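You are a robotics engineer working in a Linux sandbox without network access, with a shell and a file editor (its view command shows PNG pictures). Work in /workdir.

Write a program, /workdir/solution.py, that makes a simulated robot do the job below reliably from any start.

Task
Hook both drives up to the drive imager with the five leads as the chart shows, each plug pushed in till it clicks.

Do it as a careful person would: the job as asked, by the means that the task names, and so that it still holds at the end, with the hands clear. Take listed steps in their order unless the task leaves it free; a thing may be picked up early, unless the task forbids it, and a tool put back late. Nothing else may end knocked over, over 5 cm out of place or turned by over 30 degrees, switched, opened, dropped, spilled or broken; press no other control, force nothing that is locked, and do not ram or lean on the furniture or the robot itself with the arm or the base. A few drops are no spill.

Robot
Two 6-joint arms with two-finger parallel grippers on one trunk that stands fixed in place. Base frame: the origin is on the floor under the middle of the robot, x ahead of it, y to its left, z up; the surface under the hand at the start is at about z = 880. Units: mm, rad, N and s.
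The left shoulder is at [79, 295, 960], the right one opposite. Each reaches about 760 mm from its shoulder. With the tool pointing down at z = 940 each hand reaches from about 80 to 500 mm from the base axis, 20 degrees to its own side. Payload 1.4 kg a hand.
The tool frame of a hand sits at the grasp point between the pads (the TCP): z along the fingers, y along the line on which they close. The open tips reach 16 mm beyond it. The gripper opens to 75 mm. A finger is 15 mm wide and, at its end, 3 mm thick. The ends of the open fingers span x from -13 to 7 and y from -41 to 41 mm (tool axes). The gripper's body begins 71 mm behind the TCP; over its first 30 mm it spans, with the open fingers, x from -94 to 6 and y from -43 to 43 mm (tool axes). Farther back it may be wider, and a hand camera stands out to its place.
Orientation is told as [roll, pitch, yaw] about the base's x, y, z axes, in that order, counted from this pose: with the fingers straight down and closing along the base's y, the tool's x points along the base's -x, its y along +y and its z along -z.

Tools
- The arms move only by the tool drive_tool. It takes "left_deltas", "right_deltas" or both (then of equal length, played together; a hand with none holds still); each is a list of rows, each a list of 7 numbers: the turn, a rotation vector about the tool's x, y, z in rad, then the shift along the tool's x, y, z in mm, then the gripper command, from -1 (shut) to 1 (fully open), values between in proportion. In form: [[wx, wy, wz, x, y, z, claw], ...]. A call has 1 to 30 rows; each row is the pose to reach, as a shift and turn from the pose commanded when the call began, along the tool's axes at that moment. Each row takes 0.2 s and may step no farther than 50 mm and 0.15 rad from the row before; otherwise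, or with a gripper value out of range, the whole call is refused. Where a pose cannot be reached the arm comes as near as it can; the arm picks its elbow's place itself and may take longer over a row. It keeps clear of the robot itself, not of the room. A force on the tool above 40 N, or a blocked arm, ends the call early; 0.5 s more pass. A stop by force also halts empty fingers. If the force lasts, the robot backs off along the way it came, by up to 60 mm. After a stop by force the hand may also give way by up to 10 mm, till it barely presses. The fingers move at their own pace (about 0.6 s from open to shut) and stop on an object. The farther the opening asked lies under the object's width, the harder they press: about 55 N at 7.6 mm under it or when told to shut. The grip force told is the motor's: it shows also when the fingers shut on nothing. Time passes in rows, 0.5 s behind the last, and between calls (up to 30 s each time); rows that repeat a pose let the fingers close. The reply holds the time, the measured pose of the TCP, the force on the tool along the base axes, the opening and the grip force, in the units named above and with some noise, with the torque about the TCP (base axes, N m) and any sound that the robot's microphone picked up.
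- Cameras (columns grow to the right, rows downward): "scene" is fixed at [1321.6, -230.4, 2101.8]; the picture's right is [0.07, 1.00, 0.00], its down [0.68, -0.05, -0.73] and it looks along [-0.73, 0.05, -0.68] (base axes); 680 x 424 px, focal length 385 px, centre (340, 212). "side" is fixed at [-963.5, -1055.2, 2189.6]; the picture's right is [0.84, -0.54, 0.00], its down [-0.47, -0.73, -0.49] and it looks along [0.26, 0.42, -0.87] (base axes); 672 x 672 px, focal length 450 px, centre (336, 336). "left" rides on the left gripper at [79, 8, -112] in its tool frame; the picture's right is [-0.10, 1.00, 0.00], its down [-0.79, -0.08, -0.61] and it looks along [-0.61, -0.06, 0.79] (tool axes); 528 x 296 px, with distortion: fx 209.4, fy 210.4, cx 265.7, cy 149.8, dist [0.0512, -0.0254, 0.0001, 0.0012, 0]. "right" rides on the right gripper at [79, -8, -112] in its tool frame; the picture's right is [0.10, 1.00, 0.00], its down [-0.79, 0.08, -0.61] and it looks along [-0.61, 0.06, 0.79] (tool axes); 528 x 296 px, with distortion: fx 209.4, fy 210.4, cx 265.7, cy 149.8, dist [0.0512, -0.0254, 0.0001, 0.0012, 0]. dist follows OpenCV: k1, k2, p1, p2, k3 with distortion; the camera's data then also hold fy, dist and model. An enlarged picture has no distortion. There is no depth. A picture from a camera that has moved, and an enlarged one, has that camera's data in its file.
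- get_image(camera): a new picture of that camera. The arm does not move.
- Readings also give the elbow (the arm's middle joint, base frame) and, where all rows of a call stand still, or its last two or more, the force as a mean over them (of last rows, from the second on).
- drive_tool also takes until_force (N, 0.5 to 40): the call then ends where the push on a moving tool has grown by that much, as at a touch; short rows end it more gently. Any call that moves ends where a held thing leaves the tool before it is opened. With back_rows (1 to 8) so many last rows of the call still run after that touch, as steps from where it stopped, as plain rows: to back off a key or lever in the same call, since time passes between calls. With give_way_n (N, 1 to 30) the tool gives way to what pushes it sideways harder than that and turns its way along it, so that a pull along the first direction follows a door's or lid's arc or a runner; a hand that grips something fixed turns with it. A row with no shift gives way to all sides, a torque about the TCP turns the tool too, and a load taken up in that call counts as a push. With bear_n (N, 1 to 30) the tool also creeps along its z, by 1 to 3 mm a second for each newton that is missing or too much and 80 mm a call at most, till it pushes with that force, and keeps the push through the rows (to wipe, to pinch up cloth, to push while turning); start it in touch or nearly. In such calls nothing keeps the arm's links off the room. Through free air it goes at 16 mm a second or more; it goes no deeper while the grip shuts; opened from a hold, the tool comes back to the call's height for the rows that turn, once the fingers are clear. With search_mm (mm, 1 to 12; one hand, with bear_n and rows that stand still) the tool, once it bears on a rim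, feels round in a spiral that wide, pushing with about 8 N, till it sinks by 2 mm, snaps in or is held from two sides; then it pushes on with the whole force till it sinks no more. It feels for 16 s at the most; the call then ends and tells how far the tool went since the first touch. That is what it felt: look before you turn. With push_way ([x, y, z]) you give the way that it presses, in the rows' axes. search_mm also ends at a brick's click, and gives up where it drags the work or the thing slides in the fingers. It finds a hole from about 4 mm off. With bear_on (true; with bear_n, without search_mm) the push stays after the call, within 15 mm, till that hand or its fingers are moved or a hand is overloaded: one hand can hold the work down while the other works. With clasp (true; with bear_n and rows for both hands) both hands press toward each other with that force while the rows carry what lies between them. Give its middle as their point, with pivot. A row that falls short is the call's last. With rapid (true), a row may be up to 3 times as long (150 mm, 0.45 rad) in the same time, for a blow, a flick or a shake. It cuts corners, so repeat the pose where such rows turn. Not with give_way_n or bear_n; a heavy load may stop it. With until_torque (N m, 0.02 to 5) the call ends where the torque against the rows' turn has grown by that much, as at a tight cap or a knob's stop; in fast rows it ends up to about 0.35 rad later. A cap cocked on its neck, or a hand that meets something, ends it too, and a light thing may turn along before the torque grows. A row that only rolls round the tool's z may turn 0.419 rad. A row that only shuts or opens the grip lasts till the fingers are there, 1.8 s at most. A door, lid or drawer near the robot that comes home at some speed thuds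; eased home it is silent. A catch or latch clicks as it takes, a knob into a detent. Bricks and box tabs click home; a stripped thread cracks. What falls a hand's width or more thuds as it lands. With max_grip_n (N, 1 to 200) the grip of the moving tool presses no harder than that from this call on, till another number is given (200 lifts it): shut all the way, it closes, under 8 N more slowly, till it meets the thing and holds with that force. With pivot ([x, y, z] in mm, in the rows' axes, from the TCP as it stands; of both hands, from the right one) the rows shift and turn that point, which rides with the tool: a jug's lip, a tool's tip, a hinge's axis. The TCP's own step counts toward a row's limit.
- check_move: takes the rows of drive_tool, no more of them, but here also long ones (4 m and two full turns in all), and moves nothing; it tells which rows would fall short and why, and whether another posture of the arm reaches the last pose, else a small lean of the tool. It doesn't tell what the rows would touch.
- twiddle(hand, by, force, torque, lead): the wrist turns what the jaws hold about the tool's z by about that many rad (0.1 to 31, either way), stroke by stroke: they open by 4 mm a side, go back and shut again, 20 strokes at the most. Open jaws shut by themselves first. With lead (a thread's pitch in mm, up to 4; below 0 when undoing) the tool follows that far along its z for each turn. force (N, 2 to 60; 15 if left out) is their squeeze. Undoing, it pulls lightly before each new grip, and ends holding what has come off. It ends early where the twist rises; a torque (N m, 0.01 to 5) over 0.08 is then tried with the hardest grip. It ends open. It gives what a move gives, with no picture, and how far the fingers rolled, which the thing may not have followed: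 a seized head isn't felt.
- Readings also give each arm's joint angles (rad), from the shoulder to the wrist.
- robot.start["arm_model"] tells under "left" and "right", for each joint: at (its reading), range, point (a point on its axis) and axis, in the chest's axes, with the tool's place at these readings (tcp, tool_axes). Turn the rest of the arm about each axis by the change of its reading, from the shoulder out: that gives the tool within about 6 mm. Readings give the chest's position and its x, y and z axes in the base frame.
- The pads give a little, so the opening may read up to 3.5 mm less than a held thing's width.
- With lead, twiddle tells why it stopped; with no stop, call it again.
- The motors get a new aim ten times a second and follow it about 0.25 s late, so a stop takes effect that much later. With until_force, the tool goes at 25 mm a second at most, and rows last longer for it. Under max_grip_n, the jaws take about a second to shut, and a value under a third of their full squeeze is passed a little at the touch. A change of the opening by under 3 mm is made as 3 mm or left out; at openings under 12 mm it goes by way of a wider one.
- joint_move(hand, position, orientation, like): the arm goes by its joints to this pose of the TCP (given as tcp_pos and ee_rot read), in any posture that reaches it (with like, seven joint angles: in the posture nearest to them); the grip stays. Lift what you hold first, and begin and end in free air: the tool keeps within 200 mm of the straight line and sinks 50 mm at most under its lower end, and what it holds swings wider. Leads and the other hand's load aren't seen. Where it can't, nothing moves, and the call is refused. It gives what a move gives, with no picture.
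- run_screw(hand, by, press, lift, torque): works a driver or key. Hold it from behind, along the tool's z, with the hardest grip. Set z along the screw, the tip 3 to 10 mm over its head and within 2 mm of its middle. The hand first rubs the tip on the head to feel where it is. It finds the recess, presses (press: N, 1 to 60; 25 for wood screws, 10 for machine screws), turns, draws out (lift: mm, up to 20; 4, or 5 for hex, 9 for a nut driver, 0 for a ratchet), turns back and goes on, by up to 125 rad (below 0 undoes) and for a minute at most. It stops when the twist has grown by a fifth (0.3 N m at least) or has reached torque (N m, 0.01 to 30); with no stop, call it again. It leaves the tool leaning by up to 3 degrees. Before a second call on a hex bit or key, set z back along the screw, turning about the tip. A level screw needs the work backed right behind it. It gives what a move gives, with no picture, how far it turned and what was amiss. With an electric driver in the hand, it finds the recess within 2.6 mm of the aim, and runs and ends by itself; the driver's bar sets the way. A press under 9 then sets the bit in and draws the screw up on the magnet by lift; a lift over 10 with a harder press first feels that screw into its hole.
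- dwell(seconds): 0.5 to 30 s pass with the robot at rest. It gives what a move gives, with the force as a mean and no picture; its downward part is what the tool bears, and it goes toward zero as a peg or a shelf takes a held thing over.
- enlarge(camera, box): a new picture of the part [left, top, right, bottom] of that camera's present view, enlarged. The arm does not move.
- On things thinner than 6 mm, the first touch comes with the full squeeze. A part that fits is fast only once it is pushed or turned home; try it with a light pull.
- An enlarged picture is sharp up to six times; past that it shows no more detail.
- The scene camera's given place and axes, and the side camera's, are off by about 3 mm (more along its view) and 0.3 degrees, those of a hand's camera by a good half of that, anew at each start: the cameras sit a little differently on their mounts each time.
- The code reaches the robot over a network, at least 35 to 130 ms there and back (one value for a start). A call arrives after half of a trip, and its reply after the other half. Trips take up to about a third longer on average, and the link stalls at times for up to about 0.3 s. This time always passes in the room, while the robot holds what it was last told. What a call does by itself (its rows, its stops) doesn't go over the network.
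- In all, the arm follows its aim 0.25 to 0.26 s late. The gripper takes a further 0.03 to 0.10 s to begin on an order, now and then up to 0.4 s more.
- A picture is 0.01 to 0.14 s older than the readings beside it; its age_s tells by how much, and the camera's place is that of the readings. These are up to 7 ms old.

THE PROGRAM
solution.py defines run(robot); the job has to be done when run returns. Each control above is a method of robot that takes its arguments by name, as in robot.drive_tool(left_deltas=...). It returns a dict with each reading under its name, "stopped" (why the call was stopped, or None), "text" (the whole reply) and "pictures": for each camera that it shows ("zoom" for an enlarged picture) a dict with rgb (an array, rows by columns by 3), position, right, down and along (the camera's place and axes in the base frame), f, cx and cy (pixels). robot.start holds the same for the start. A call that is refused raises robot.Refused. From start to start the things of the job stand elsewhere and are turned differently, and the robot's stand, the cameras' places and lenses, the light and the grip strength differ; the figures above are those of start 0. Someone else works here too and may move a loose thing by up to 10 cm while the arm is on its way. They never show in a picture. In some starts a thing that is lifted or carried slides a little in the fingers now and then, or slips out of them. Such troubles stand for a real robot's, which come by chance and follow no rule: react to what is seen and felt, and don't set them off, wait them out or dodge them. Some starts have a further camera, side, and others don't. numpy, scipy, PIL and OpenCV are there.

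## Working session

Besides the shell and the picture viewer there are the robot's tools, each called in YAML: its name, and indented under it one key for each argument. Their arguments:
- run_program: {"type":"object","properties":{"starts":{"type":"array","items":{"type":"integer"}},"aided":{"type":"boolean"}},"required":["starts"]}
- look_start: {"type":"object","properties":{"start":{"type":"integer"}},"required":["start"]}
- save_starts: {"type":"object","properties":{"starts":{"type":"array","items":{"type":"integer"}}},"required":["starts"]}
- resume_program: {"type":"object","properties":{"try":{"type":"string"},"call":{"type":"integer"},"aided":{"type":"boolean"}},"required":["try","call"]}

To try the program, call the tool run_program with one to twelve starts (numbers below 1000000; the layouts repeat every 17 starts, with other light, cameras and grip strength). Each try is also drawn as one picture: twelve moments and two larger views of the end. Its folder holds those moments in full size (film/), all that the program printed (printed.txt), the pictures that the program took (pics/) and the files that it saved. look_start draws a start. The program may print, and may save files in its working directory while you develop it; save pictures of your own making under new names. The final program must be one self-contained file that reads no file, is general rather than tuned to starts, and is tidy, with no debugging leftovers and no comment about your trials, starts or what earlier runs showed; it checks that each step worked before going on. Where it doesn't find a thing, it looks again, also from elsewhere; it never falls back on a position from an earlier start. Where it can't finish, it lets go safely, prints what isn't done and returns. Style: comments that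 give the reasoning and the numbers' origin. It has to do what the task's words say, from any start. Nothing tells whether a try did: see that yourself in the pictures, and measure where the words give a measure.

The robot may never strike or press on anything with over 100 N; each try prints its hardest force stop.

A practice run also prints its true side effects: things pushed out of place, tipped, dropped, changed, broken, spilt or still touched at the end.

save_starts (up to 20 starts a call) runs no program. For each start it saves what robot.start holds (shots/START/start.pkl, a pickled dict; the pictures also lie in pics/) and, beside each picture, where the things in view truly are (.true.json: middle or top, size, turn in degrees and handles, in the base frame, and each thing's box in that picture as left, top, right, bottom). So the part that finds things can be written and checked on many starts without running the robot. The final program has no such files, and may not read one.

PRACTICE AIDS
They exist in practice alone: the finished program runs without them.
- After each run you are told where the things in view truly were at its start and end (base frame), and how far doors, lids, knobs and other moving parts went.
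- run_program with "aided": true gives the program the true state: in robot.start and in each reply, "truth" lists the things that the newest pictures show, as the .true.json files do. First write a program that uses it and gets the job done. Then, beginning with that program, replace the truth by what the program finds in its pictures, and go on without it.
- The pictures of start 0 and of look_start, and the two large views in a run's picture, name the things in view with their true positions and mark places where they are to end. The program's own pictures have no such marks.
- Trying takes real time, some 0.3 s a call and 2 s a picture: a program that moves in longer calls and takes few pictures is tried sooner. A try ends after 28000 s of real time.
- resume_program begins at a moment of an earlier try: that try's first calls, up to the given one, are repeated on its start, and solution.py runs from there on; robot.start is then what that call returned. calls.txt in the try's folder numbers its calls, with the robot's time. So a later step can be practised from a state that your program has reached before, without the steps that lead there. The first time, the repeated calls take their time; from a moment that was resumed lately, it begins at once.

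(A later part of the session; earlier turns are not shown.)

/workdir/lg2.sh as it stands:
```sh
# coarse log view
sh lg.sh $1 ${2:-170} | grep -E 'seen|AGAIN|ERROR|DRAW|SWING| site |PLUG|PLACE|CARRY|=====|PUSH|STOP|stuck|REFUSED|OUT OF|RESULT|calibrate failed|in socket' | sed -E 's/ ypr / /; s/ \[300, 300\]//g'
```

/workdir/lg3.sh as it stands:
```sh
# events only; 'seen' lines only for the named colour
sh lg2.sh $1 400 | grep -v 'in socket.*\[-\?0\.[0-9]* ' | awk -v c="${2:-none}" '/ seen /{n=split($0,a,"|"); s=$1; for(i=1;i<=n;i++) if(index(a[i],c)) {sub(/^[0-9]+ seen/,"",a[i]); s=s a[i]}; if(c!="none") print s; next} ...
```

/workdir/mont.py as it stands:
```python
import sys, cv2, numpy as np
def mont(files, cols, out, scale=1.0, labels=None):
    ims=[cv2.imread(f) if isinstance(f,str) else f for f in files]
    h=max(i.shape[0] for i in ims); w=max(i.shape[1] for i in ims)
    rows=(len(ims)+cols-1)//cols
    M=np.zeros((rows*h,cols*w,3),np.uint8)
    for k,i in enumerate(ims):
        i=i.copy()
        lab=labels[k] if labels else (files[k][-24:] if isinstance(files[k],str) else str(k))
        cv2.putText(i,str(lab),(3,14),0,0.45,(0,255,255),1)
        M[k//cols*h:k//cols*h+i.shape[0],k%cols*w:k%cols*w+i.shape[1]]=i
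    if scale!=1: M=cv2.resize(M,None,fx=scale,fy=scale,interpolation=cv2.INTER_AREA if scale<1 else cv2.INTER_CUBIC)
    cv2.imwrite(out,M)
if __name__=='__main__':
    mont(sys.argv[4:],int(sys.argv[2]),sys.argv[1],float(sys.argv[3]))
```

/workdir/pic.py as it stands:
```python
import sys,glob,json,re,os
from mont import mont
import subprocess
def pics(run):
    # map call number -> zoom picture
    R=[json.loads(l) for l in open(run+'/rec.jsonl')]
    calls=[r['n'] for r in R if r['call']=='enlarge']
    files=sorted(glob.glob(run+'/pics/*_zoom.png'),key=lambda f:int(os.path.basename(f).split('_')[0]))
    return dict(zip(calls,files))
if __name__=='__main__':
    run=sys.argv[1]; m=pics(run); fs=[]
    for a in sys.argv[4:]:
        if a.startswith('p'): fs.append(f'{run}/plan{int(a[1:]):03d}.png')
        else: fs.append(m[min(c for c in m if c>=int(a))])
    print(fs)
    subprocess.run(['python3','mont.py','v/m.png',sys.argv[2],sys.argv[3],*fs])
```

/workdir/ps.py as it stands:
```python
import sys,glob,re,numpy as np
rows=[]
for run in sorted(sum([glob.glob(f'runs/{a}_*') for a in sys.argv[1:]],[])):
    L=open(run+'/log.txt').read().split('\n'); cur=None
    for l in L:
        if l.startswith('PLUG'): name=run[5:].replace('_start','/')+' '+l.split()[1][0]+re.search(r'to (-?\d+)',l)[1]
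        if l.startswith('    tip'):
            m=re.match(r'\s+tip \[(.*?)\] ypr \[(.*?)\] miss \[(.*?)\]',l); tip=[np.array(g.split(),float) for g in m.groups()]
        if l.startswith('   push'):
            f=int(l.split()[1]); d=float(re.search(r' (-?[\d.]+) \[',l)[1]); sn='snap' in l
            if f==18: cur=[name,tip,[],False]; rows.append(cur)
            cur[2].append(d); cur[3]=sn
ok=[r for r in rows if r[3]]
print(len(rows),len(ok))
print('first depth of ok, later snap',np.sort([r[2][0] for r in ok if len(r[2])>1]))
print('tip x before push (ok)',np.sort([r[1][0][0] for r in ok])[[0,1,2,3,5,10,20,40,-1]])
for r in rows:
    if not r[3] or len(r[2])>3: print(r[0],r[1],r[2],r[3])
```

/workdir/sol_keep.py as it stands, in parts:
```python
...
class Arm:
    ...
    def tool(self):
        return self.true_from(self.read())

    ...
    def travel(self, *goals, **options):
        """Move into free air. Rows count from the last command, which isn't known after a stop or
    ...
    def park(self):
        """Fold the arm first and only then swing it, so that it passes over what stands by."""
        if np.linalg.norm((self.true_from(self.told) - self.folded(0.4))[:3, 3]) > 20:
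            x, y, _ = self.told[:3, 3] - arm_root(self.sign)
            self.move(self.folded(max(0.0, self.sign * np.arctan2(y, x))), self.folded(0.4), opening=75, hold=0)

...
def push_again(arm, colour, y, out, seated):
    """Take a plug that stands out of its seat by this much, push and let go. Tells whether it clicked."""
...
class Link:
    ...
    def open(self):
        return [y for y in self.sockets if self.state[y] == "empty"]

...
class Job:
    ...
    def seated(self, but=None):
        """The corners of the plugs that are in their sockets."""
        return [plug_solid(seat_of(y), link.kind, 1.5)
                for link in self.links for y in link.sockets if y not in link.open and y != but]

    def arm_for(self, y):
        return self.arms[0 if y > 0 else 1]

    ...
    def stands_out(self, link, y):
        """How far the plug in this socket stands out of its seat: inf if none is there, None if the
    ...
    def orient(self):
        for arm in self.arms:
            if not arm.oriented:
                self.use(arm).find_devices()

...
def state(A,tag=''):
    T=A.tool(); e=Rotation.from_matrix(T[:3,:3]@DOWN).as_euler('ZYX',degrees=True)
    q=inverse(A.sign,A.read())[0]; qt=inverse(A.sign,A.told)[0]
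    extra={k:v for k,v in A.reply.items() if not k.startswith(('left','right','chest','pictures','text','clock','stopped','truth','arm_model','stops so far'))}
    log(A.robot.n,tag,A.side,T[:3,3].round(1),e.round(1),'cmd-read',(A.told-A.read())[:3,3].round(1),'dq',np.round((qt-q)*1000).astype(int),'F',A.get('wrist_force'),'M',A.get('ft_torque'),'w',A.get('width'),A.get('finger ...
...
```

```bash
cd /workdir && cp sol_keep.py solution.py && awk '/^425 seen/,/^504 seen/' runs/030_start43/log.txt | grep -v "cal fit\|seen\|short" | cut -c1-150 | head -60
```

```text
PLUG yellow [ -70.3 -166.4    5. ] ypr [-3.9 -0.4  2.1] to -185.0 right tilt 0.5
   hover [ -71.6 -166.6    6.8] ypr [-4.6 -0.  -0.1] 0.96875
431    down right [ -78.4 -165.4   18.8] [ -4.8 -28.4  -0.2] cmd-read [ 4.   4.4 -5.3] dq [  7  28 -18 -15   1   2] F [-3.5 -0.7  6.2] M [0.12 0.01 0.
432    shut right [ -76.9 -164.1   19.2] [ -4.9 -28.7   0.2] cmd-read [ 2.5  3.1 -5.6] dq [  6  28 -17  -7   4   2] F [-1.1 -0.6  3.5] M [0.02 0.1  0.
    in hand [ 0.6  1.4 13.3] ypr [ 179.4  -28.9 -179.7] 0.91
    tip [-19.8  -1.8  -0.7] ypr [-0.2  1.  -0.3] miss [ -0.89 -11.17] aim [0.  0.7] tcp [ 434.7 -175.8  782.6]
    in hand [ 1.   1.4 12.8] ypr [180.  -28.5 180. ] 0.85
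    tip [-1.  -3.7 -0.3] ypr [-1.1 -0.4 -0.2] miss [-3.68 -1.12] aim [0.  0.7] tcp [ 455.  -177.5  781.6]
    in hand [ 0.9  1.5 13. ] ypr [-180.   -29.1  180. ] 0.84
    tip [-15.4  -1.2   0.7] ypr [-0.5  0.5 -0.2] miss [-0.47 -7.34] aim [2.58 1.48] tcp [ 439.  -175.4  782.9]
    in hand [ 0.9  1.6 13. ] ypr [ 180.   -28.8 -179.9] 0.86
    tip [-0.3 -1.3  0.4] ypr [-0.5 -0.5 -0.1] miss [-1.28 -0.09] aim [2.58 1.48] tcp [ 455.2 -175.3  782.6]
   push 18 None 0.3 [-3.3  1.1 -1.3]
    in hand [ 1.   1.6 12.9] ypr [180. -29. 180.] 0.88
    tip [ 0.2 -0.9  0.3] ypr [-0.7  0.   0. ] miss [-0.84  0.1 ] aim [2.58 1.48] tcp [ 455.9 -175.1  782.7]
    in hand [ 0.8  1.6 13.1] ypr [ 180.   -29.1 -179.9] 0.84
    tip [-16.1  -0.9   1. ] ypr [-0.3  0.1 -0.1] miss [-0.08 -7.18] aim [2.58 1.48] tcp [ 438.2 -175.4  782.9]
    in hand [ 0.9  1.6 13. ] ypr [ 180.   -28.8 -179.8] 0.82
    tip [-0.3 -1.4  0.3] ypr [-0.6 -0.5 -0.1] miss [-1.39 -0.13] aim [2.58 1.48] tcp [ 455.3 -175.5  782.3]
   push 18 None 0.4 [-7.3 -0.3 -0.8]
    in hand [ 0.9  1.6 13. ] ypr [-179.9  -29.1  179.8] 0.85
    tip [ 0.5 -0.7  0.3] ypr [-0.9 -0.  -0.4] miss [-0.69  0.17] aim [2.58 1.48] tcp [ 456.  -174.4  782.5]
    in hand [ 0.8  1.5 13.1] ypr [-179.8  -29.2  179.7] 0.87
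    tip [-15.9  -1.7   0. ] ypr [-0.9  0.3 -0.2] miss [-0.96 -8.07] aim [2.58 1.48] tcp [ 438.5 -175.8  781.9]
    in hand [ 0.9  1.6 13. ] ypr [-179.9  -28.8 -180. ] 0.86
    tip [-0.5 -1.7  0.4] ypr [-0.4 -0.6  0.1] miss [-1.6  -0.21] aim [2.58 1.48] tcp [ 455.3 -176.1  782.3]
    in hand [ 0.7  1.6 13.4] ypr [ 179.9  -29.1 -179.9] 0.85
    tip [-15.3  -0.8   0.3] ypr [-0.6  0.2 -0.2] miss [-0.14 -7.56] aim [3.7  1.63] tcp [ 438.5 -174.5  782.7]
    in hand [ 0.9  1.6 12.9] ypr [ 180.   -28.8 -179.9] 0.82
    tip [-0.5 -0.2  0.4] ypr [-0.6 -0.4 -0. ] miss [-0.15 -0.17] aim [3.7  1.63] tcp [ 455.3 -174.5  782.4]
   push 18 None 0.7 [-6.  -0.3 -0.1]
    in hand [ 0.8  1.6 13.1] ypr [ 180.   -29.2 -180. ] 0.88
    tip [ 0.8 -0.3  0.2] ypr [-0.6 -0.  -0.1] miss [-0.3  0.3] aim [3.7  1.63] tcp [ 456.4 -174.4  782.3]
    in hand [ 0.7  1.5 13.2] ypr [-179.9  -29.2  179.9] 0.88
    tip [-16.3  -1.1  -0.5] ypr [-0.9  0.  -0. ] miss [-0.36 -8.69] aim [3.7  1.63] tcp [ 437.9 -175.2  781.4]
    in hand [ 0.9  1.6 12.8] ypr [-180.  -29. -180.] 0.85
    tip [-0.9 -1.1  0.5] ypr [-0.6 -0.3 -0.1] miss [-1.02 -0.27] aim [3.7  1.63] tcp [ 454.9 -175.1  782.4]
   push 18 None 0.9 [-0.7  0.7 -1.7]
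    in hand [ 0.9  1.6 13. ] ypr [-180.   -29.2 -179.9] 0.87
    tip [ 0.6 -0.4  0.2] ypr [-0.8 -0.2  0.2] miss [-0.44  0.21] aim [3.7  1.63] tcp [ 456.6 -174.   782.6]
  PUSH FAILED False
```

```bash
cd /workdir && for s in 37 44; do echo == $s; grep "in socket\|AGAIN" runs/030_start$s/log.txt | cut -c1-100; done; awk '/PLUG green.* to 3 /,/PUSH OK/' runs/030_start37/log.txt | grep "tip\|push\|STOP" | cut -c1-150;  awk '/PLUG blue.* to -92/,/PUSH OK/' runs/030_start44/log.txt | grep "tip\|push\|STOP" | cut -c1-150
```

```text
== 37
   in socket blue -229.0 [-0.  -0.1  0. ] ypr [-0.6 -1.1  0.2] 0.93
   in socket yellow -185.0 [-0.2 -0.6  0.1] ypr [-0.1 -1.1  0.3] 0.88
   in socket blue -92 [-0.3 -0.5 -0.1] ypr [ 0.7 -0.8  0.8] 0.85
   in socket yellow -45 [-0.2 -0.2 -0.1] ypr [ 0.4 -0.2  0.7] 0.82
   in socket green 3 [-1.3  0.2  0. ] ypr [-0.9 -0.5  0.3] 0.85
   in socket green 3 [-1.3  0.2 -0. ] ypr [-1.  -0.7  0.3] 0.84
   in socket red 43 [0.1 0.4 0. ] ypr [-0.6 -1.2 -0.1] 0.85
   in socket yellow 90 [-0.3  0.3 -0. ] ypr [-0.   1.3 -0.3] 0.81
   in socket green 177.0 [0.  0.1 0.1] ypr [-0.  -1.6 -0. ] 0.85
   in socket red 210.0 [ 0.  -0.1  0.1] ypr [ 0.4 -1.2 -0.2] 0.93
   in socket yellow 249.0 [-0.2 -0.   0.2] ypr [ 0.3 -1.4 -0. ] 0.81
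== 44
   in socket blue -229.0 [-0.   0.2  0.1] ypr [ 0.  -0.9  0.1] 0.92
   in socket yellow -185.0 [-0.1 -0.2  0.1] ypr [-0.6 -0.6  0.1] 0.83
   in socket blue -92 [-0.6  0.6  0. ] ypr [ 0.8 -1.1 -0.2] 0.85
   in socket yellow -45 [-0.5 -0.3  0. ] ypr [0.2 0.9 0.3] 0.82
   in socket green 3 [-2.1  1.  -0.1] ypr [-1.  -1.  -0.8] 0.82
   in socket green 3 [-0.1  0.2  0. ] ypr [-0.7 -0.9  0.1] 0.86
   in socket red 43 [0.1 0.3 0. ] ypr [-0.6 -1.2 -0.2] 0.85
   in socket yellow 90 [-0.5  0.2  0. ] ypr [-0.5  0.7 -0.2] 0.82
   in socket green 177.0 [-0.7  0.1  0. ] ypr [-0.  -0.3  0.1] 0.88
   in socket green 177.0 [ 0.5 -0.2  0.1] ypr [ 0.1 -1.1 -0.1] 0.83
   in socket red 210.0 [ 0.3 -0.1  0.1] ypr [ 0.9 -0.7 -0.2] 0.92
   in socket yellow 249.0 [-0.5 -0.1  0. ] ypr [ 0.3  0.4 -0.1] 0.81
    tip [-15.9  -1.8   1.5] ypr [ 0.4 -0.4 -0.2] miss [-2.62 -6.5 ] aim [0.  0.7] tcp [488.3  60.5 793.5]
    tip [ 1.9  0.5 -0.4] ypr [ 0.6 -0.7 -1.1] miss [0.52 0.16] aim [0.  0.7] tcp [507.3  63.4 792.1]
   push 18 None 4.1 [-2.8  0.6 -4.4]
   push 26 snap 7.8 [-3.7  1.3 -2.4]
    tip [-13.7  -2.    1.4] ypr [ 0.5 -0.2 -1.1] miss [-1.4  -5.42] aim [0.  0.7] tcp [ 485.2 -125.2  794.6]
    tip [ 1.9 -0.8 -0.5] ypr [-0.8 -0.   0.5] miss [-0.83  0.09] aim [0.  0.7] tcp [ 501.6 -124.5  793.7]
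   push 18 snap 6.8 [ 1.2  2.  -1.6]
```

```bash
cd /workdir && cat x6.py; cat b.sh; tail -3 runs/030_start37/calls.txt runs/030_start44/calls.txt; cat runs/030_start37/printed.txt; python3 ps.py 030 | tail -30
```

```text
def run(robot):
    robot = Rec(robot)
    robot.start = dict(robot.start); 
    first = {s: robot.get_image(camera=s) for s in ("left", "right")}
    robot.start["pictures"] = {s: first[s]["pictures"][s] for s in first}
    job = Job(robot)
    for arm in job.arms:
        arm.in_step = False
        arm.travel(arm.tool())
        arm.park()
    for arm in job.arms: job.use(arm).find_devices()
    for k, o in STATE.items(): job.links[k].open = o
    for k in WORK: job.connect(job.links[k])
    for arm in job.arms:
        arm.park()
    log("RESULT", [link.open for link in job.links])
cd /workdir; cat src/a_geom.py src/b_view.py src/b2_plug.py src/b3_plan.py src/c_arm.py src/d_skill.py src/e_job.py src/dbg.py $1 > solution.py; python3 -c "import solution"
All ten plugs are home.
133 118
first depth of ok, later snap [0.4 1.4 1.5 1.6 1.7 1.8 1.8 1.8 1.8 1.9 1.9 1.9 1.9 2.1 2.2 2.2 2.2 2.4
 2.4 2.4 2.5 2.5 2.5 2.6 2.6 2.6 2.6 2.7 2.7 2.8 2.8 2.9 2.9 2.9 2.9 3.
 3.  3.  3.  3.1 3.2 3.3 3.3 3.4 3.4 3.5 3.5 3.5 3.6 3.6 3.6 3.8 3.8 4.
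 4.  4.  4.1 4.1 4.1 4.2 4.2 4.2 4.3 4.3 4.3 4.4 4.4 4.4 4.4 4.4 4.4 4.5
 4.5 4.7 4.8 5.  5.3 5.3 5.4 5.4 5.5 5.5 5.6 5.6 5.9 5.9 6.  6.7]
tip x before push (ok) [-0.9 -0.6 -0.5 -0.5 -0.3 -0.2  0.1  0.6  4.4]
030/38 y-185 [array([-0.1,  1.3,  0.1]), array([ 0.4,  0. , -0.1]), array([ 1.39, -0.27])] [0.9] False
030/39 g3 [array([ 4.1, -1.4, -0.3]), array([-0.3, -0.4, -0.1]), array([-1.21,  1.32])] [4.8, 4.5, 4.8, -6.3] False
030/43 y-185 [array([-0.3, -1.3,  0.4]), array([-0.5, -0.5, -0.1]), array([-1.28, -0.09])] [0.3] False
030/43 y-185 [array([-0.3, -1.4,  0.3]), array([-0.6, -0.5, -0.1]), array([-1.39, -0.13])] [0.4] False
030/43 y-185 [array([-0.5, -0.2,  0.4]), array([-0.6, -0.4, -0. ]), array([-0.15, -0.17])] [0.7] False
030/43 y-185 [array([-0.9, -1.1,  0.5]), array([-0.6, -0.3, -0.1]), array([-1.02, -0.27])] [0.9] False
030/43 y-185 [array([-0. , -1. ,  0.4]), array([-0.7, -0.2, -0.4]), array([-0.97,  0.02])] [1.0] False
030/43 y-185 [array([-0.2, -0.9,  0.4]), array([-0.8, -0.5, -0.2]), array([-0.9 , -0.02])] [1.1] False
030/43 y-185 [array([-0.3, -1. ,  0.4]), array([-0.8, -0.5, -0.3]), array([-0.99, -0.1 ])] [0.4] False
030/43 y-185 [array([ 0.1, -1. ,  0.3]), array([-0.9, -0.4, -0.3]), array([-0.97,  0.04])] [1.0] False
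030/43 y-185 [array([-0. , -1.1,  0.3]), array([-0.6, -0.6, -0.1]), array([-1.05, -0.07])] [1.0] False
030/43 y-185 [array([-0.3, -1.3,  0.4]), array([-0.4, -0.3, -0. ]), array([-1.22, -0.11])] [0.4] False
030/43 y-185 [array([-0.3, -0.3,  0.4]), array([-0.3, -0.3, -0.1]), array([-0.23, -0.08])] [1.0] False
030/46 b-229 [array([-0.7,  0.5,  0.2]), array([0.1, 0.6, 0.2]), array([ 0.61, -0.45])] [1.0] False
030/49 b-229 [array([ 7.1,  0.4, -0.5]), array([ 0.4, -2.1, -0. ]), array([0.02, 2.73])] [8.9, 10.1, 10.1, 10.4, 11.9] Falsetail: option used in invalid context -- 3
```

```bash
cd /workdir && cat > x6.py <<'E'

def begin(robot, states):
    robot = Rec(robot)
    robot.start = dict(robot.start)
    first = {s: robot.get_image(camera=s) for s in ("left", "right")}
    robot.start["pictures"] = {s: first[s]["pictures"][s] for s in first}
    job = Job(robot)
    for arm in job.arms:
        arm.in_step = False
        arm.travel(arm.tool())
        arm.park()
    job.orient()
    for link in job.links:
        for y in link.sockets:
            if y in states: link.state[y] = "home"; link.clicked.add(y)
    return robot, job
ALL = [249, 210, 177, 90, 43, 3, -45, -92, -185, -229]
def truth(robot, tag):
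    r = robot.get_image(camera="scene")
    print(tag, sorted([(round(t['middle'][1],1), t['middle'][0]) for t in r['truth'] if 'plug' in t['name'] and 'module' not in t['name']]) if 'truth' in r else '')
E
cat > x7.py <<'E'
def run(robot):
    robot, job = begin(robot, ALL)
    print(robot.start.get('truth', [None])[0])
    y = 3 if robot.start['clock'] == CLOCK37 else -92
    link = next(l for l in job.links if y in l.sockets)
    truth(robot, 'before')
    out = job.stands_out(link, y); print('out', out)
    global PUSHES
    PUSHES = (8, 18, 26, 32)
    print('clicked', push_again(job.arm_for(y), link.colour, y, out, job.seated(but=y)))
    print('out', job.stands_out(link, y))
    job.use(None)
    truth(robot, 'after')
E
tail -n 2 runs/030_start37/calls.txt; tail -n 2 runs/030_start44/calls.txt; head -c 900 shots/0/pics/*scene*true.json
```

```text
553 771.4 s enlarge
554 774.4 s drive_tool
487 702.7 s enlarge
488 705.9 s drive_tool
{"time_s": 0.0, "things": [{"name": "red data lead", "centre": [343.0, -98.0, 743.0], "corners": [[418.0, -78.0, 745.0], [384.0, -33.0, 745.0], [288.0, -106.0, 742.0], [330.0, -149.0, 742.0]], "top_z": 745.0, "box": [341, 277, 369, 301]}, {"name": "red data plug", "centre": [401.0, -21.0, 745.0], "size": [15.0, 11.0, 44.0], "yaw": -54.0, "tilt": 90, "foot_top_z": [740.0, 751.0], "box": [369, 293, 378, 301]}, {"name": "red data plug", "centre": [434.0, -66.0, 745.0], "size": [15.0, 11.0, 44.0], "yaw": -54.0, "tilt": 90, "foot_top_z": [740.0, 751.0], "box": [359, 301, 368, 309]}, {"name": "yellow power lead", "centre": [353.0, 335.0, 743.0], "corners": [[426.0, 309.0, 745.0], [425.0, 365.0, 745.0], [300.0, 358.0, 742.0], [304.0, 312.0, 742.0]], "top_z": 745.0, "box": [443, 271, 466, 296]}, {"name": "yellow power plug", "centre": [445.0,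 365.0, 745.0], "size": [24.0, 11.0, 44.0], "yaw": -89
```

```bash
cd /workdir && sed -i "s/t\['middle'\]/t['centre']/g" x6.py && sed -i "s/y = 3 if robot.start\['clock'\] == CLOCK37 else -92/y = 3 if robot.start['clock'] > 740 else -92/; /robot.start.get('truth'/d" x7.py && cat x6.py x7.py > x9.py && sh b.sh x9.py
```

```text
(no output)
```

resume_program:
  try: "030_start37"
  call: 554
  aided: true

```text
start 37: the program ran to its end; ended at 823 s after 39 calls; force stops 0; side effects: none; picture: runs/034_start37/film.png
truly, at the start (base frame, mm): red data lead middle [364.0, -42.0, 743.0]; red data plug middle [460.0, -49.0, 745.0], turned -111.0 degrees; red data plug middle [439.0, -102.0, 745.0], turned -111.0 degrees; yellow power lead middle [639.0, 427.0, 743.0]; yellow power plug middle [735.0, 420.0, 745.0], turned -110.0 degrees; yellow power plug middle [716.0, 368.0, 745.0], turned -110.0 degrees; green serial lead middle [358.0, 73.0, 744.0]; green serial plug middle [455.0, 75.0, 746.0], turned -106.0 degrees; green serial plug middle [438.0, 21.0, 745.0], turned -105.0 degrees; yellow power lead middle [676.0, -359.0, 742.0]; yellow power plug middle [736.0, -283.0, 745.0], turned -55.0 degrees; yellow power plug middle [768.0, -329.0, 745.0], turned -55.0 degrees; blue data lead middle [388.0, 104.0, 743.0]; blue data plug middle [447.0, 178.0, 745.0], turned -60.0 degrees; blue data plug middle [484.0, 132.0, 745.0], turned -57.0 degrees; laser printer cord middle [634.0, -566.0, 937.0]
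truly, at the end (base frame, mm): red data lead middle [432.0, 191.0, 759.0]; red data plug middle [516.0, 275.0, 776.0], turned -90.0 degrees; red data plug middle [516.0, 108.0, 776.0], turned -91.0 degrees; yellow power lead middle [431.0, 234.0, 759.0]; yellow power plug middle [516.0, 314.0, 776.0], turned -90.0 degrees; yellow power plug middle [516.0, 155.0, 776.0], turned -90.0 degrees; green serial lead middle [435.0, 154.0, 758.0]; green serial plug middle [516.0, 242.0, 776.0], turned -90.0 degrees; green serial plug middle [516.0, 68.0, 776.0], turned -89.0 degrees; yellow power lead middle [428.0, -51.0, 761.0]; yellow power plug middle [516.0, 20.0, 776.0], turned -90.0 degrees; yellow power plug middle [516.0, -120.0, 776.0], turned -90.0 degrees; blue data lead middle [428.0, -95.0, 761.0]; blue data plug middle [516.0, -27.0, 776.0], turned -90.0 degrees; blue data plug middle [516.0, -164.0, 776.0], turned -91.0 degrees
before [(-483.0, 680.0), (-164.0, 516.0), (-120.0, 516.0), (-27.0, 516.0), (20.0, 516.0), (68.0, 514.0), (108.0, 516.0), (155.0, 516.0), (242.0, 516.0), (275.0, 516.0), (314.0, 516.0)]
out 1.3519212940408396
clicked False
out -0.2403844386703824
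after [(-164.0, 516.0), (-120.0, 516.0), (-27.0, 516.0), (20.0, 516.0), (68.0, 516.0), (108.0, 516.0), (155.0, 516.0), (242.0, 516.0), (275.0, 516.0), (314.0, 516.0)]
```

```bash
cd /workdir && grep -v "cal fit" runs/034_start37/log.txt | cut -c1-170 | tail -24; python3 - <<'E'
import json
R=[json.loads(l) for l in open('/workdir/runs/030_start37/rec.jsonl')]
for r in R:
    if r['r'].get('heard'): print(r['n'],r['r']['heard'],r['r'].get('left_tcp_pos'),r['r'].get('right_tcp_pos'))
E
sh lg3.sh runs/030_start37 | head -40
```

```text
RESYNC [ 0.  -0.1  0. ]
RESYNC [-0.  0. -0.]
labels left 530.0 64.0 4.440892098500626e-16 0.3289830091958379
labels right 526.0 56.0 4.440892098500626e-16 0.3606143089397147
   in socket green 3 [-1.3  0.2  0. ] ypr [-0.9 -0.5  0.5] 0.86
   in socket green 3 [-1.4  0.2  0. ] ypr [-0.9 -0.8  0.3] 0.86
    short 0.9 [-0.65  0.24] F [-0.7 -0.1  1. ]
24    shut left [-23.1   3.9  50.2] [  0.1 -28.8   0.2] cmd-read [ 0.2  1.1 -2.6] dq [-4  4  4 -8 -6 -5] F [-0.5 -0.1  2.2] M [0. 0. 0.] w 11.2 53.9  
    in hand [-3.7 -1.3 14.7] ypr [-178.4  -26.9  179.3] 0.75
    tip [ 7. -2. -0.] ypr [-1.6 -1.6  0.2] miss [-1.59  2.89] aim [0.  0.7] tcp [509.4  62.  789. ]
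   push 8 None 8.5 [ 0.7 -0.9 -3.5]
   push 18 None 8.5 [-5.1  1.8 -3.2]
   push 26 None 9.4 [-2.5  0.4 -3.1]
STOP stopped in row 6 (left hand): the arm was blocked; the commanded pose is now the measured one
   push 32 None 9.2 [-0.2  0.3  0.3]
RESYNC [-4.86 -4.05  0.25]
   in socket green 3 [ 0.2 -0.4  0. ] ypr [ 1.2 -0.  -0.7] 0.85
91 snap [512.5, 63.3, 792.2] [234.5, -374.2, 1140.6]
114 snap [512.2, 240.2, 792.0] [234.6, -374.3, 1140.5]
173 snap [512.3, 104.0, 793.0] [233.9, -374.1, 1139.5]
196 snap [512.8, 274.1, 791.4] [234.0, -374.2, 1139.5]
260 snap [510.8, 153.2, 792.1] [234.7, -373.6, 1140.1]
284 snap [510.1, 313.2, 791.5] [234.7, -373.7, 1140.0]
442 snap [235.3, 373.8, 1139.7] [510.9, -118.4, 788.7]
466 snap [235.1, 373.9, 1139.5] [509.3, 22.5, 792.2]
494 snap [234.1, 372.6, 1139.1] [511.4, -24.9, 790.7]
516 snap [234.1, 373.0, 1139.3] [511.1, -163.0, 788.2]
===== ('source serial', 'imager source serial')
CARRY green [-81 -16] by left at [-224 25] longer 150 to 204 cost 0 31
CARRY blue [-63 90] by right at [-190 10] longer 150 to -270 cost 0 24
PLUG green [-74 173 5] [1 4 1] to 3 left tilt 0
PLUG green [-85 201 5] [66 0 2] to 177 left tilt 0
===== ('source data', 'imager source data')
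CARRY red [-78 -140] by left at [-220 -93] longer 150 to 264 cost 0 39
PLUG red [-74. 223 5] [-6. -0 0] to 43 left tilt 0
PLUG red [-98 208 5] [59 -0 0] to 210 left tilt 0
===== ('source power', 'imager source power')
CARRY yellow [197 329] by left at [53 381] longer 150 to 294 cost 0 33
PLUG yellow [-73 258 5.] [-4 -1. 0] to 90 left tilt 0
STOP (left hand): the arm was blocked
PLUG yellow [-87 248 5] [53 -0 -0] to 249 left tilt 0
STOP (left hand): the arm was blocked
STOP (left hand): the arm was blocked
===== ('imager target power', 'target power')
CARRY yellow [223 -369] by right at [102 -410] longer 198 to -114 cost 293 304
 CARRY FAILED
 site -168 for yellow taken by blue 660
CARRY blue [-72 -265] by right at [-220 -281] longer 150 to -300 cost 0 36
CARRY yellow [225 -371] by right at [104 -412] longer 198 to -168 cost 375 389
calibrate failed
PLUG yellow [-50 -131 5.] [37 -0 -2] to -185 right tilt 0
STOP (right hand): the arm was blocked
PLUG yellow [-114 -104 5] [40 -1 2] to -45 right tilt 0
===== ('imager target data', 'target data')
PLUG blue [-78 -279 5] [-3 0 1] to -92 right tilt 0
PLUG blue [-79 -280 5] [-59 0 0] to -229 right tilt 0
 in socket green 3 [-1 0 -0.] [-1. -0 0] 0
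RESULT []
```

```bash
cd /workdir && python3 - <<'E'
import json
for s in (37,44):
  R=[json.loads(l) for l in open(f'/workdir/runs/030_start{s}/rec.jsonl')]
  for i,r in enumerate(R):
    if r['r'].get('heard'):
        side='left' if 'left_deltas' in r['kw'] else 'right'
        print(s,r['n'],'y %.0f'%r['r'][side+'_tcp_pos'][1],' | '.join('x %.1f z %.1f Fx %.1f w %.0f'%(q['r'][side+'_tcp_pos'][0],q['r'][side+'_tcp_pos'][2],q['r'][side+'_wrist_force'][0],q['r'][side+'_width']) for q in R[i:i+3]), 'STOP' if r['r']['stopped'] else '')
E
```

```text
37 91 y 63 x 512.5 z 792.2 Fx -3.7 w 11 | x 511.4 z 791.6 Fx 1.5 w 11 | x 511.2 z 791.4 Fx -0.1 w 22 
37 114 y 240 x 512.2 z 792.0 Fx -5.1 w 11 | x 511.6 z 791.1 Fx 0.9 w 11 | x 511.4 z 791.3 Fx -0.6 w 22 
37 173 y 104 x 512.3 z 793.0 Fx 0.2 w 14 | x 510.8 z 792.0 Fx -2.2 w 14 | x 510.7 z 792.2 Fx -0.9 w 25 
37 196 y 274 x 512.8 z 791.4 Fx -1.1 w 14 | x 511.6 z 790.5 Fx -3.1 w 14 | x 511.2 z 790.6 Fx -0.9 w 25 
37 260 y 153 x 510.8 z 792.1 Fx 0.0 w 23 | x 511.3 z 792.2 Fx -0.5 w 23 | x 514.8 z 793.9 Fx -0.2 w 34 STOP
37 284 y 313 x 510.1 z 791.5 Fx -3.3 w 23 | x 510.2 z 791.1 Fx 0.6 w 23 | x 516.0 z 793.6 Fx 0.3 w 34 STOP
37 442 y -118 x 510.9 z 788.7 Fx -0.8 w 23 | x 511.0 z 788.6 Fx -0.2 w 23 | x 515.2 z 789.4 Fx 1.4 w 34 STOP
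37 466 y 22 x 509.3 z 792.2 Fx 2.8 w 23 | x 507.7 z 791.2 Fx 3.8 w 23 | x 507.5 z 790.8 Fx -0.8 w 34 
37 494 y -25 x 511.4 z 790.7 Fx -6.4 w 14 | x 510.4 z 790.5 Fx 3.6 w 14 | x 509.6 z 789.5 Fx 0.4 w 25 
37 516 y -163 x 511.1 z 788.2 Fx 0.7 w 14 | x 510.0 z 787.1 Fx -2.3 w 14 | x 510.0 z 787.3 Fx -0.4 w 25 
44 91 y 136 x 515.4 z 798.4 Fx -2.6 w 11 | x 514.4 z 797.3 Fx 3.0 w 11 | x 514.5 z 798.2 Fx 0.6 w 22 
44 113 y -44 x 505.5 z 799.0 Fx 1.2 w 11 | x 504.2 z 797.5 Fx -1.4 w 11 | x 503.8 z 795.9 Fx 0.0 w 22 
44 170 y -3 x 508.8 z 798.9 Fx 2.4 w 14 | x 507.3 z 797.2 Fx 0.1 w 14 | x 507.3 z 797.2 Fx -1.1 w 25 
44 191 y 170 x 510.8 z 797.9 Fx -5.8 w 14 | x 510.2 z 797.0 Fx 0.4 w 14 | x 511.1 z 797.1 Fx -0.6 w 25 
44 260 y 45 x 507.9 z 798.5 Fx 0.2 w 23 | x 506.6 z 797.8 Fx 2.7 w 23 | x 507.6 z 797.8 Fx 0.6 w 34 
44 283 y 211 x 510.5 z 798.4 Fx 0.1 w 23 | x 510.9 z 798.1 Fx 0.3 w 23 | x 514.9 z 801.4 Fx 0.7 w 34 STOP
44 376 y -220 x 506.9 z 793.6 Fx -2.9 w 23 | x 507.1 z 793.2 Fx 0.5 w 23 | x 512.8 z 795.3 Fx 1.7 w 34 STOP
44 399 y -77 x 506.5 z 793.5 Fx 0.4 w 23 | x 505.5 z 792.4 Fx -3.2 w 23 | x 505.5 z 792.5 Fx 0.7 w 34 
44 426 y -124 x 506.2 z 794.2 Fx 1.2 w 14 | x 505.3 z 792.7 Fx -4.4 w 14 | x 505.1 z 792.8 Fx 0.3 w 25 
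44 447 y -265 x 508.3 z 792.1 Fx -5.6 w 14 | x 507.5 z 791.5 Fx 1.8 w 14 | x 507.7 z 791.6 Fx -1.7 w 25 
```

```bash
cd /workdir && cat > mkreplay.py <<'E'
import json,sys
run,lo,hi,name=sys.argv[1],int(sys.argv[2]),int(sys.argv[3]),sys.argv[4]
R=[json.loads(l) for l in open(run+'/rec.jsonl')]
calls=[(r['n'],r['call'],r['kw']) for r in R if lo<=r['n']<=hi and r['call'] in('drive_tool','joint_move')]
open('/workdir/solution.py','w').write('''
CALLS=%r
def run(robot):
    def t(n):
        r=robot.get_image(camera='scene'); r2=robot.get_image(camera='%s')
        print(n,sorted({tuple(t['centre']) for t in r['truth']+r2['truth'] if t['name']==%r}))
    t(0)
    for n,c,kw in CALLS:
        getattr(robot,c)(**kw); t(n)
'''%(calls,sys.argv[5],name))
E
python3 mkreplay.py runs/030_start37 92 118 "green serial plug" left
```

```text
(no output)
```

resume_program:
  try: "030_start37"
  call: 91
  aided: true

```text
start 37: the program ran to its end; ended at 199 s after 56 calls; force stops 0; side effects: none; picture: runs/035_start37/film.png
truly, at the start (base frame, mm): red data lead middle [364.0, -42.0, 743.0]; red data plug middle [460.0, -49.0, 745.0], turned -111.0 degrees; red data plug middle [439.0, -102.0, 745.0], turned -111.0 degrees; yellow power lead middle [639.0, 427.0, 743.0]; yellow power plug middle [735.0, 420.0, 745.0], turned -110.0 degrees; yellow power plug middle [716.0, 368.0, 745.0], turned -110.0 degrees; green serial lead middle [358.0, 73.0, 744.0]; green serial plug middle [455.0, 75.0, 746.0], turned -106.0 degrees; green serial plug middle [438.0, 21.0, 745.0], turned -105.0 degrees; yellow power lead middle [676.0, -359.0, 742.0]; yellow power plug middle [736.0, -283.0, 745.0], turned -55.0 degrees; yellow power plug middle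 [768.0, -329.0, 745.0], turned -55.0 degrees; blue data lead middle [388.0, 104.0, 743.0]; blue data plug middle [447.0, 178.0, 745.0], turned -60.0 degrees; blue data plug middle [484.0, 132.0, 745.0], turned -57.0 degrees; laser printer cord middle [634.0, -566.0, 937.0]
truly, at the end (base frame, mm): red data lead middle [361.0, -48.0, 743.0]; red data plug middle [459.0, -49.0, 745.0], turned -106.0 degrees; yellow power lead middle [639.0, 427.0, 743.0]; yellow power plug middle [735.0, 420.0, 745.0], turned -110.0 degrees; yellow power plug middle [716.0, 368.0, 745.0], turned -110.0 degrees; green serial lead middle [434.0, 155.0, 757.0]; green serial plug middle [516.0, 242.0, 776.0], turned -90.0 degrees; green serial plug middle [514.0, 68.0, 776.0], turned -91.0 degrees; yellow power lead middle [676.0, -359.0, 742.0]; yellow power plug middle [736.0, -283.0, 745.0], turned -55.0 degrees; yellow power plug middle [768.0, -329.0, 745.0], turned -55.0 degrees; blue data lead middle [364.0, -207.0, 743.0]; blue data plug middle [450.0, -165.0, 745.0], turned -86.0 degrees; blue data plug middle [462.0, -237.0, 745.0], turned -90.0 degrees
0 [(442.0, 267.0, 746.0), (514.0, 68.0, 776.0)]
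92 [(442.0, 267.0, 746.0), (514.0, 68.0, 776.0)]
93 [(442.0, 267.0, 746.0), (514.0, 68.0, 776.0)]
94 [(442.0, 267.0, 746.0), (514.0, 68.0, 776.0)]
95 [(442.0, 267.0, 746.0), (514.0, 68.0, 776.0)]
98 [(442.0, 267.0, 746.0), (514.0, 68.0, 776.0)]
100 [(442.0, 267.0, 746.0), (514.0, 68.0, 776.0)]
103 [(442.0, 267.0, 746.0), (514.0, 68.0, 776.0)]
104 [(442.0, 267.0, 746.0), (514.0, 68.0, 776.0)]
105 [(442.0, 267.0, 746.0), (514.0, 68.0, 776.0)]
106 [(443.0, 266.0, 746.0), (514.0, 68.0, 776.0)]
107 [(497.0, 241.0, 779.0), (514.0, 68.0, 776.0)]
110 [(509.0, 242.0, 776.0), (514.0, 68.0, 776.0)]
113 [(512.0, 242.0, 776.0), (514.0, 68.0, 776.0)]
114 [(514.0, 68.0, 776.0), (516.0, 242.0, 776.0)]
115 [(514.0, 68.0, 776.0), (516.0, 242.0, 776.0)]
116 [(514.0, 68.0, 776.0), (516.0, 242.0, 776.0)]
117 [(514.0, 68.0, 776.0), (516.0, 242.0, 776.0)]
118 [(514.0, 68.0, 776.0), (516.0, 242.0, 776.0)]
```

```bash
cd /workdir && cp sol_keep.py solution.py; awk '/^CARRY green/,/CARRY FAILED/' runs/030_start39/log.txt | grep -v "seen" | cut -c1-170 | head -12; echo; awk '/^CARRY yellow.*by right/,/CARRY FAILED/' runs/030_start49/log.txt | grep -v "seen" | cut -c1-170 | head -8; echo;  awk '/^CARRY yellow.*by right/,/CARRY FAILED/' runs/030_start53/log.txt | grep -v "seen" | cut -c1-170 | head -6; echo;  awk '/^CARRY yellow.*by right/,/CARRY FAILED/' runs/030_start37/log.txt | grep -v "seen" | cut -c1-170 | head -6; echo; grep -B8 -A3 AGAIN runs/030_start49/log.txt | cut -c1-140; echo; awk '/^PLUG green.* to 3 /,/PUSH OK/' runs/030_start39/log.txt | grep -v "cal fit\|seen\|short" | cut -c1-140 | head -30
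```

```text
CARRY green [-80.08  27.18] by left at [-218.46   15.72] longer 150.0 lean 0.0 to 90.0 cost 0 0
  cal fit 0.94 [ 0.52 -0.57 -0.1   2.76 -5.75  0.42]
   cord offset [-14. -10.] 0.72
    short 3.4 [ 0.72 -0.66] F [-0.4  1.1  1.7]
    short 2.9 [ 0.83 -0.86] F [-0.8  0.8  3.9]
    short 2.6 [ 1.03 -1.07] F [-0.6  1.6  5.4]
    short 2.4 [ 1.12 -0.97] F [-0.4  1.1  6.3]
    short 2.2 [ 1.12 -0.97] F [-1.3  1.7  8.9]
104    down left [-231.5    3.8   18.2] [-97.4  -0.4   0.2] cmd-read [ -1.7   1.9 -16.7] dq [  2  37  12 -42   0   1] F [-1.3  1.7  8.9] M [-0.1   0.04 -0.02] w 21.7 0.0 
105    shut left [-234.5    4.6   18.1] [-97.2  -0.   -0.3] cmd-read [  1.4   1.1 -16.5] dq [ -2  35  14 -52   5  -5] F [-0.9  1.2  8.2] M [-0.07  0.07 -0.01] w 0.0 40.5 
105    laid left [-234.5    4.6   18.1] [-97.2  -0.   -0.3] cmd-read [  1.4   1.1 -16.5] dq [ -2  35  14 -52   5  -5] F [-0.9  1.2  8.2] M [-0.07  0.07 -0.01] w 0.0 40.5 
  CARRY FAILED

CARRY yellow [   3.54 -368.53] by right at [-147.74 -370.9 ] longer 162.0 lean 0.0 to -114.0 cost 22 34
  cal fit None None
  cal fit None None
calibrate failed
   cord offset [-2. -6.] 0.86
304    laid right [-148.7 -369.6   47.9] [55.1 -0.  -0. ] cmd-read [ 1.6 -0.5 -1.8] dq [-2  9 -5 -3  0 -4] F [-0.1  1.2  1.1] M [-0.02  0.    0.02] w 21.9 0.2  
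  CARRY FAILED
CARRY yellow [   3.58 -368.82] by right at [-147.56 -370.69] longer 162.0 lean 0.0 to -114.0 cost 102 114

CARRY yellow [ 123.48 -380.4 ] by right at [ -27.59 -368.71] longer 150.0 lean 0.0 to -114.0 cost 0 0
  cal fit None None
  cal fit None None
calibrate failed
   cord offset [-3. -5.] 0.86
285    laid right [ -27.8 -368.3   50.4] [86.1 -0.  -0.4] cmd-read [ 0.3  0.6 -4.3] dq [ 2 13 -6  0  2 -6] F [-0.3 -0.2  0. ] M [-0.02  0.05 -0.02] w 22.2 0.0  

CARRY yellow [ 223.68 -369.59] by right at [ 102.95 -410.33] longer 198.0 lean 0.37 to -114.0 cost 293 304
  cal fit 0.89 [ 0.02  0.28  0.41  1.47  0.76 -1.78]
   cord offset [ 0. -3.] 0.88
320    laid right [ 102.4 -407.2   49.3] [ 23.1 -19.7  -9.9] cmd-read [ 0.8 -0.1 -2.1] dq [-1  5 -1 -6 -1  1] F [-1.5 -0.6  0. ] M [ 0.03  0.02 -0.03] w 22.0 0.1  
  CARRY FAILED
CARRY yellow [ 225.32 -371.27] by right at [ 104.89 -412.06] longer 198.0 lean 0.38 to -168.0 cost 375 389

  cal fit 0.96 [ 0.01 -0.05 -0.    0.34  0.05  0.06]
   in socket blue -92 [-0.2 -0.6 -0.1] ypr [ 1.2 -1.1  1.4] 0.85
  cal fit 0.96 [-0.11 -0.29 -0.35 -0.18 -1.4   0.19]
  cal fit 1.0 [-0.04  0.01 -0.01 -0.03 -0.19 -0.08]
   in socket yellow -45 [-1.6 -1.3 -0.1] ypr [ 3.6 -1.4  0.4] 0.82
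  cal fit 0.96 [-0.02 -0.2  -0.13 -0.05 -1.07  0.43]
  cal fit 1.0 [-0.08 -0.01 -0.02  0.18 -0.53 -0.09]
   in socket yellow -45 [-1.6 -1.4 -0. ] ypr [ 3.4 -1.6  0. ] 0.82
AGAIN yellow -45 1.6074065821846215
    short 0.4 [-0.56 -0.52] F [ 2.2  3.3 -0.1]
528    shut right [-24.2 -46.3  50. ] [ -0.  -28.7   0. ] cmd-read [ 2.8  0.5 -1.2] dq [ -3  16 -26   6  -1  -3] F [1.6 1.5 0.7] M [-0.02  0
    in hand [ 0.1  1.4 16.3] ypr [179.7 -26.4 180. ] 0.75

PLUG green [-73.    5.1  10.9] ypr [-14.9  16.9  -8.5] to 3 left tilt 0.5
   hover [-72.7   5.2  10.3] ypr [-13.7  15.5  -0.6] 0.6391752577319587
179    down left [-75.6   7.7  21.4] [-13.7 -13.2  -0.2] cmd-read [-0.7  0.3 -2.8] dq [ 1  6  1 -3  3  1] F [ 2.8 -2.1 -0.3] M [-0.04  0.02 
180    shut left [-76.1   6.9  20.9] [-13.8 -13.2  -0.2] cmd-read [-0.2  1.1 -2.3] dq [-1  3  5 -5  3  0] F [-1.3  1.5  0.7] M [0.   0.04 0.
    in hand [-2.1  1.1 12.7] ypr [ 178.   -27.  -178.5] 0.66
    tip [-12.2  -1.    2.3] ypr [ 1.5 -1.5  0.4] miss [-1.6  -3.67] aim [0.  0.7] tcp [433.9 -43.5 794.4]
    in hand [-1.7  1.  12.2] ypr [ 177.8  -27.1 -179.5] 0.7
    tip [3.5 0.3 2.5] ypr [ 0.4 -0.5 -1.2] miss [0.52 3.9 ] aim [0.  0.7] tcp [452.5 -39.8 795.5]
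    in hand [-1.7  1.  12.2] ypr [177.9 -27.  179.8] 0.65
    tip [-11.2  -0.6   1.4] ypr [ 0.  -0.4 -0.9] miss [-1.46 -4.33] aim [-0.37 -2.03] tcp [435.7 -42.2 794. ]
    in hand [-1.4  0.9 11.8] ypr [178.5 -27.5 179.6] 0.75
    tip [ 4.1 -1.4 -0.3] ypr [-0.3 -0.4 -0.1] miss [-1.21  1.32] aim [-0.37 -2.03] tcp [452.9 -41.7 792.5]
   push 18 None 4.8 [-4.9  0.3  0. ]
   push 26 None 4.5 [-4.4  2.1 -1. ]
   push 32 None 4.8 [-1.4 -1.8  1. ]
STOP stopped in row 7 (left hand): the arm was blocked; the commanded pose is now the measured one
   push 38 None -6.3 [-5.3  2.5  0.9]
    in hand [-1.2  1.  11.3] ypr [ 178.3  -27.8 -179.8] 0.61
    tip [2.8 8.9 0.5] ypr [1.4 1.4 0.4] miss [8.92 1.59] aim [-0.37 -2.03] tcp [443.4 -32.2 790.3]
   stuck -0.061651576863422264
  PUSH FAILED True
FELL SHORT [-15.88  -1.48   1.42]
RESYNC [0. 0. 0.]
   in socket green 3 [-3.5 -0.1  0. ] ypr [-0.6 -0.   0.1] 0.02
   in socket green 3 [-6.5 -0.  -0. ] ypr [-0.1  0.2 -0. ] 0.08
PLUG green [-49.3   9.6   5.2] ypr [39.1 -0.2  3.1] to 3 left tilt 0.5
   hover [-50.5   9.8   7.2] ypr [39.1  0.2 -0.3] 0.8969072164948454
227    down left [-55.4   7.   18.7] [ 39.5 -28.5  -0.5] cmd-read [-1.7 -0.4 -5.3] dq [ 3 12 -1 -5  1 -1] F [-2.3  2.7  3.5] M [0.05 0.05 0.
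228    shut left [-57.6   7.2  18.9] [ 39.1 -28.8   0. ] cmd-read [ 0.6 -0.6 -5.4] dq [ -2  12  -1 -13  -5  -3] F [-0.8  1.9  2.3] M [ 0.   
    in hand [ 0.9  0.6 14.2] ypr [179.  -28.2 179.5] 0.81
```

```bash
cd /workdir && grep -n "seen\|^CARRY\|cord offset\|^PLUG" runs/030_start39/log.txt | cut -c1-210 | sed -n 7,20p; python3 pic.py runs/030_start39 2 1.1 92 96 98 p92
```

```text
29:CARRY yellow [  8.92 388.86] by left at [-134.55  333.49] longer 150.0 lean 0.0 to 396.0 cost 0 74
32:   cord offset [-2. -1.] 0.86
41:93 seen blue (-68,-308,-3) (-72,-232,4) [300, 300] | green (-86,49,10) (-73,4,-14) [300, 300] | red (-77,-59,-24) (-102,-105,-24) [300, 300] | yellow (-69,443,5) (-67,375,1) [300, 300]
42:CARRY green [-80.08  27.18] by left at [-218.46   15.72] longer 150.0 lean 0.0 to 90.0 cost 0 0
44:   cord offset [-14. -10.] 0.72
56:119 seen blue (-68,-308,-3) (-72,-232,3) [300, 300] | green (-85,50,11) (-73,5,-15) [300, 300] | red (-60,-70,-26) (-101,-106,-21) [300, 300] | yellow (-67,442,5) (-66,375,1) [300, 300]
57:CARRY green [-79.89  28.2 ] by left at [-217.38   18.9 ] longer 150.0 lean 0.0 to 90.0 cost 80 80
59:   cord offset [-16. -13.] 0.62
71:145 seen blue (-69,-308,-3) (-72,-232,3) [300, 300] | green (-85,51,10) (-73,6,-14) [300, 300] | red (-59,-71,-27) (-101,-106,-20) [300, 300] | yellow (-67,442,5) (-66,375,1) [300, 300]
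72:CARRY red [-80.58 -88.73] by left at [-213.59  -24.91] longer 162.0 lean 0.0 to 264.0 cost 12 51
74:   cord offset [-1. -1.] 0.85
84:174 seen blue (-69,-308,-3) (-72,-232,4) [300, 300] | green (-85,50,10) (-73,5,-14) [300, 300] | red (-84,219,-9) (-57,295,0) [300, 300] | yellow (-67,442,4) (-65,375,1) [300, 300]
85:PLUG green [-73.    5.1  10.9] ypr [-14.9  16.9  -8.5] to 3 left tilt 0.5
129:222 seen blue (-71,-232,3) (-68,-309,-4) [300, 300] | green (-49,9,39) (-71,41,28) [300, 300] | red (-84,219,-9) (-58,295,0) [300, 300] | yellow (-67,443,4) (-66,376,1) [300, 300]
['runs/030_start39/pics/113_zoom.png', 'runs/030_start39/pics/118_zoom.png', 'runs/030_start39/pics/120_zoom.png', 'runs/030_start39/plan092.png'][ WARN:0@0.047] global loadsave.cpp:275 findDecoder imread_('runs/030_start39/plan092.png'): can't open/read file: check file path/integrity
Traceback (most recent call last):
  File "/workdir/mont.py", line 15, in <module>
    mont(sys.argv[4:],int(sys.argv[2]),sys.argv[1],float(sys.argv[3]))
    ~~~~^^^^^^^^^^^^^^^^^^^^^^^^^^^^^^^^^^^^^^^^^^^^^^^^^^^^^^^^^^^^^^
  File "/workdir/mont.py", line 4, in mont
    h=max(i.shape[0] for i in ims); w=max(i.shape[1] for i in ims)
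  File "/workdir/mont.py", line 4, in <genexpr>
    h=max(i.shape[0] for i in ims); w=max(i.shape[1] for i in ims)
          ^^^^^^^
AttributeError: 'NoneType' object has no attribute 'shape'
```

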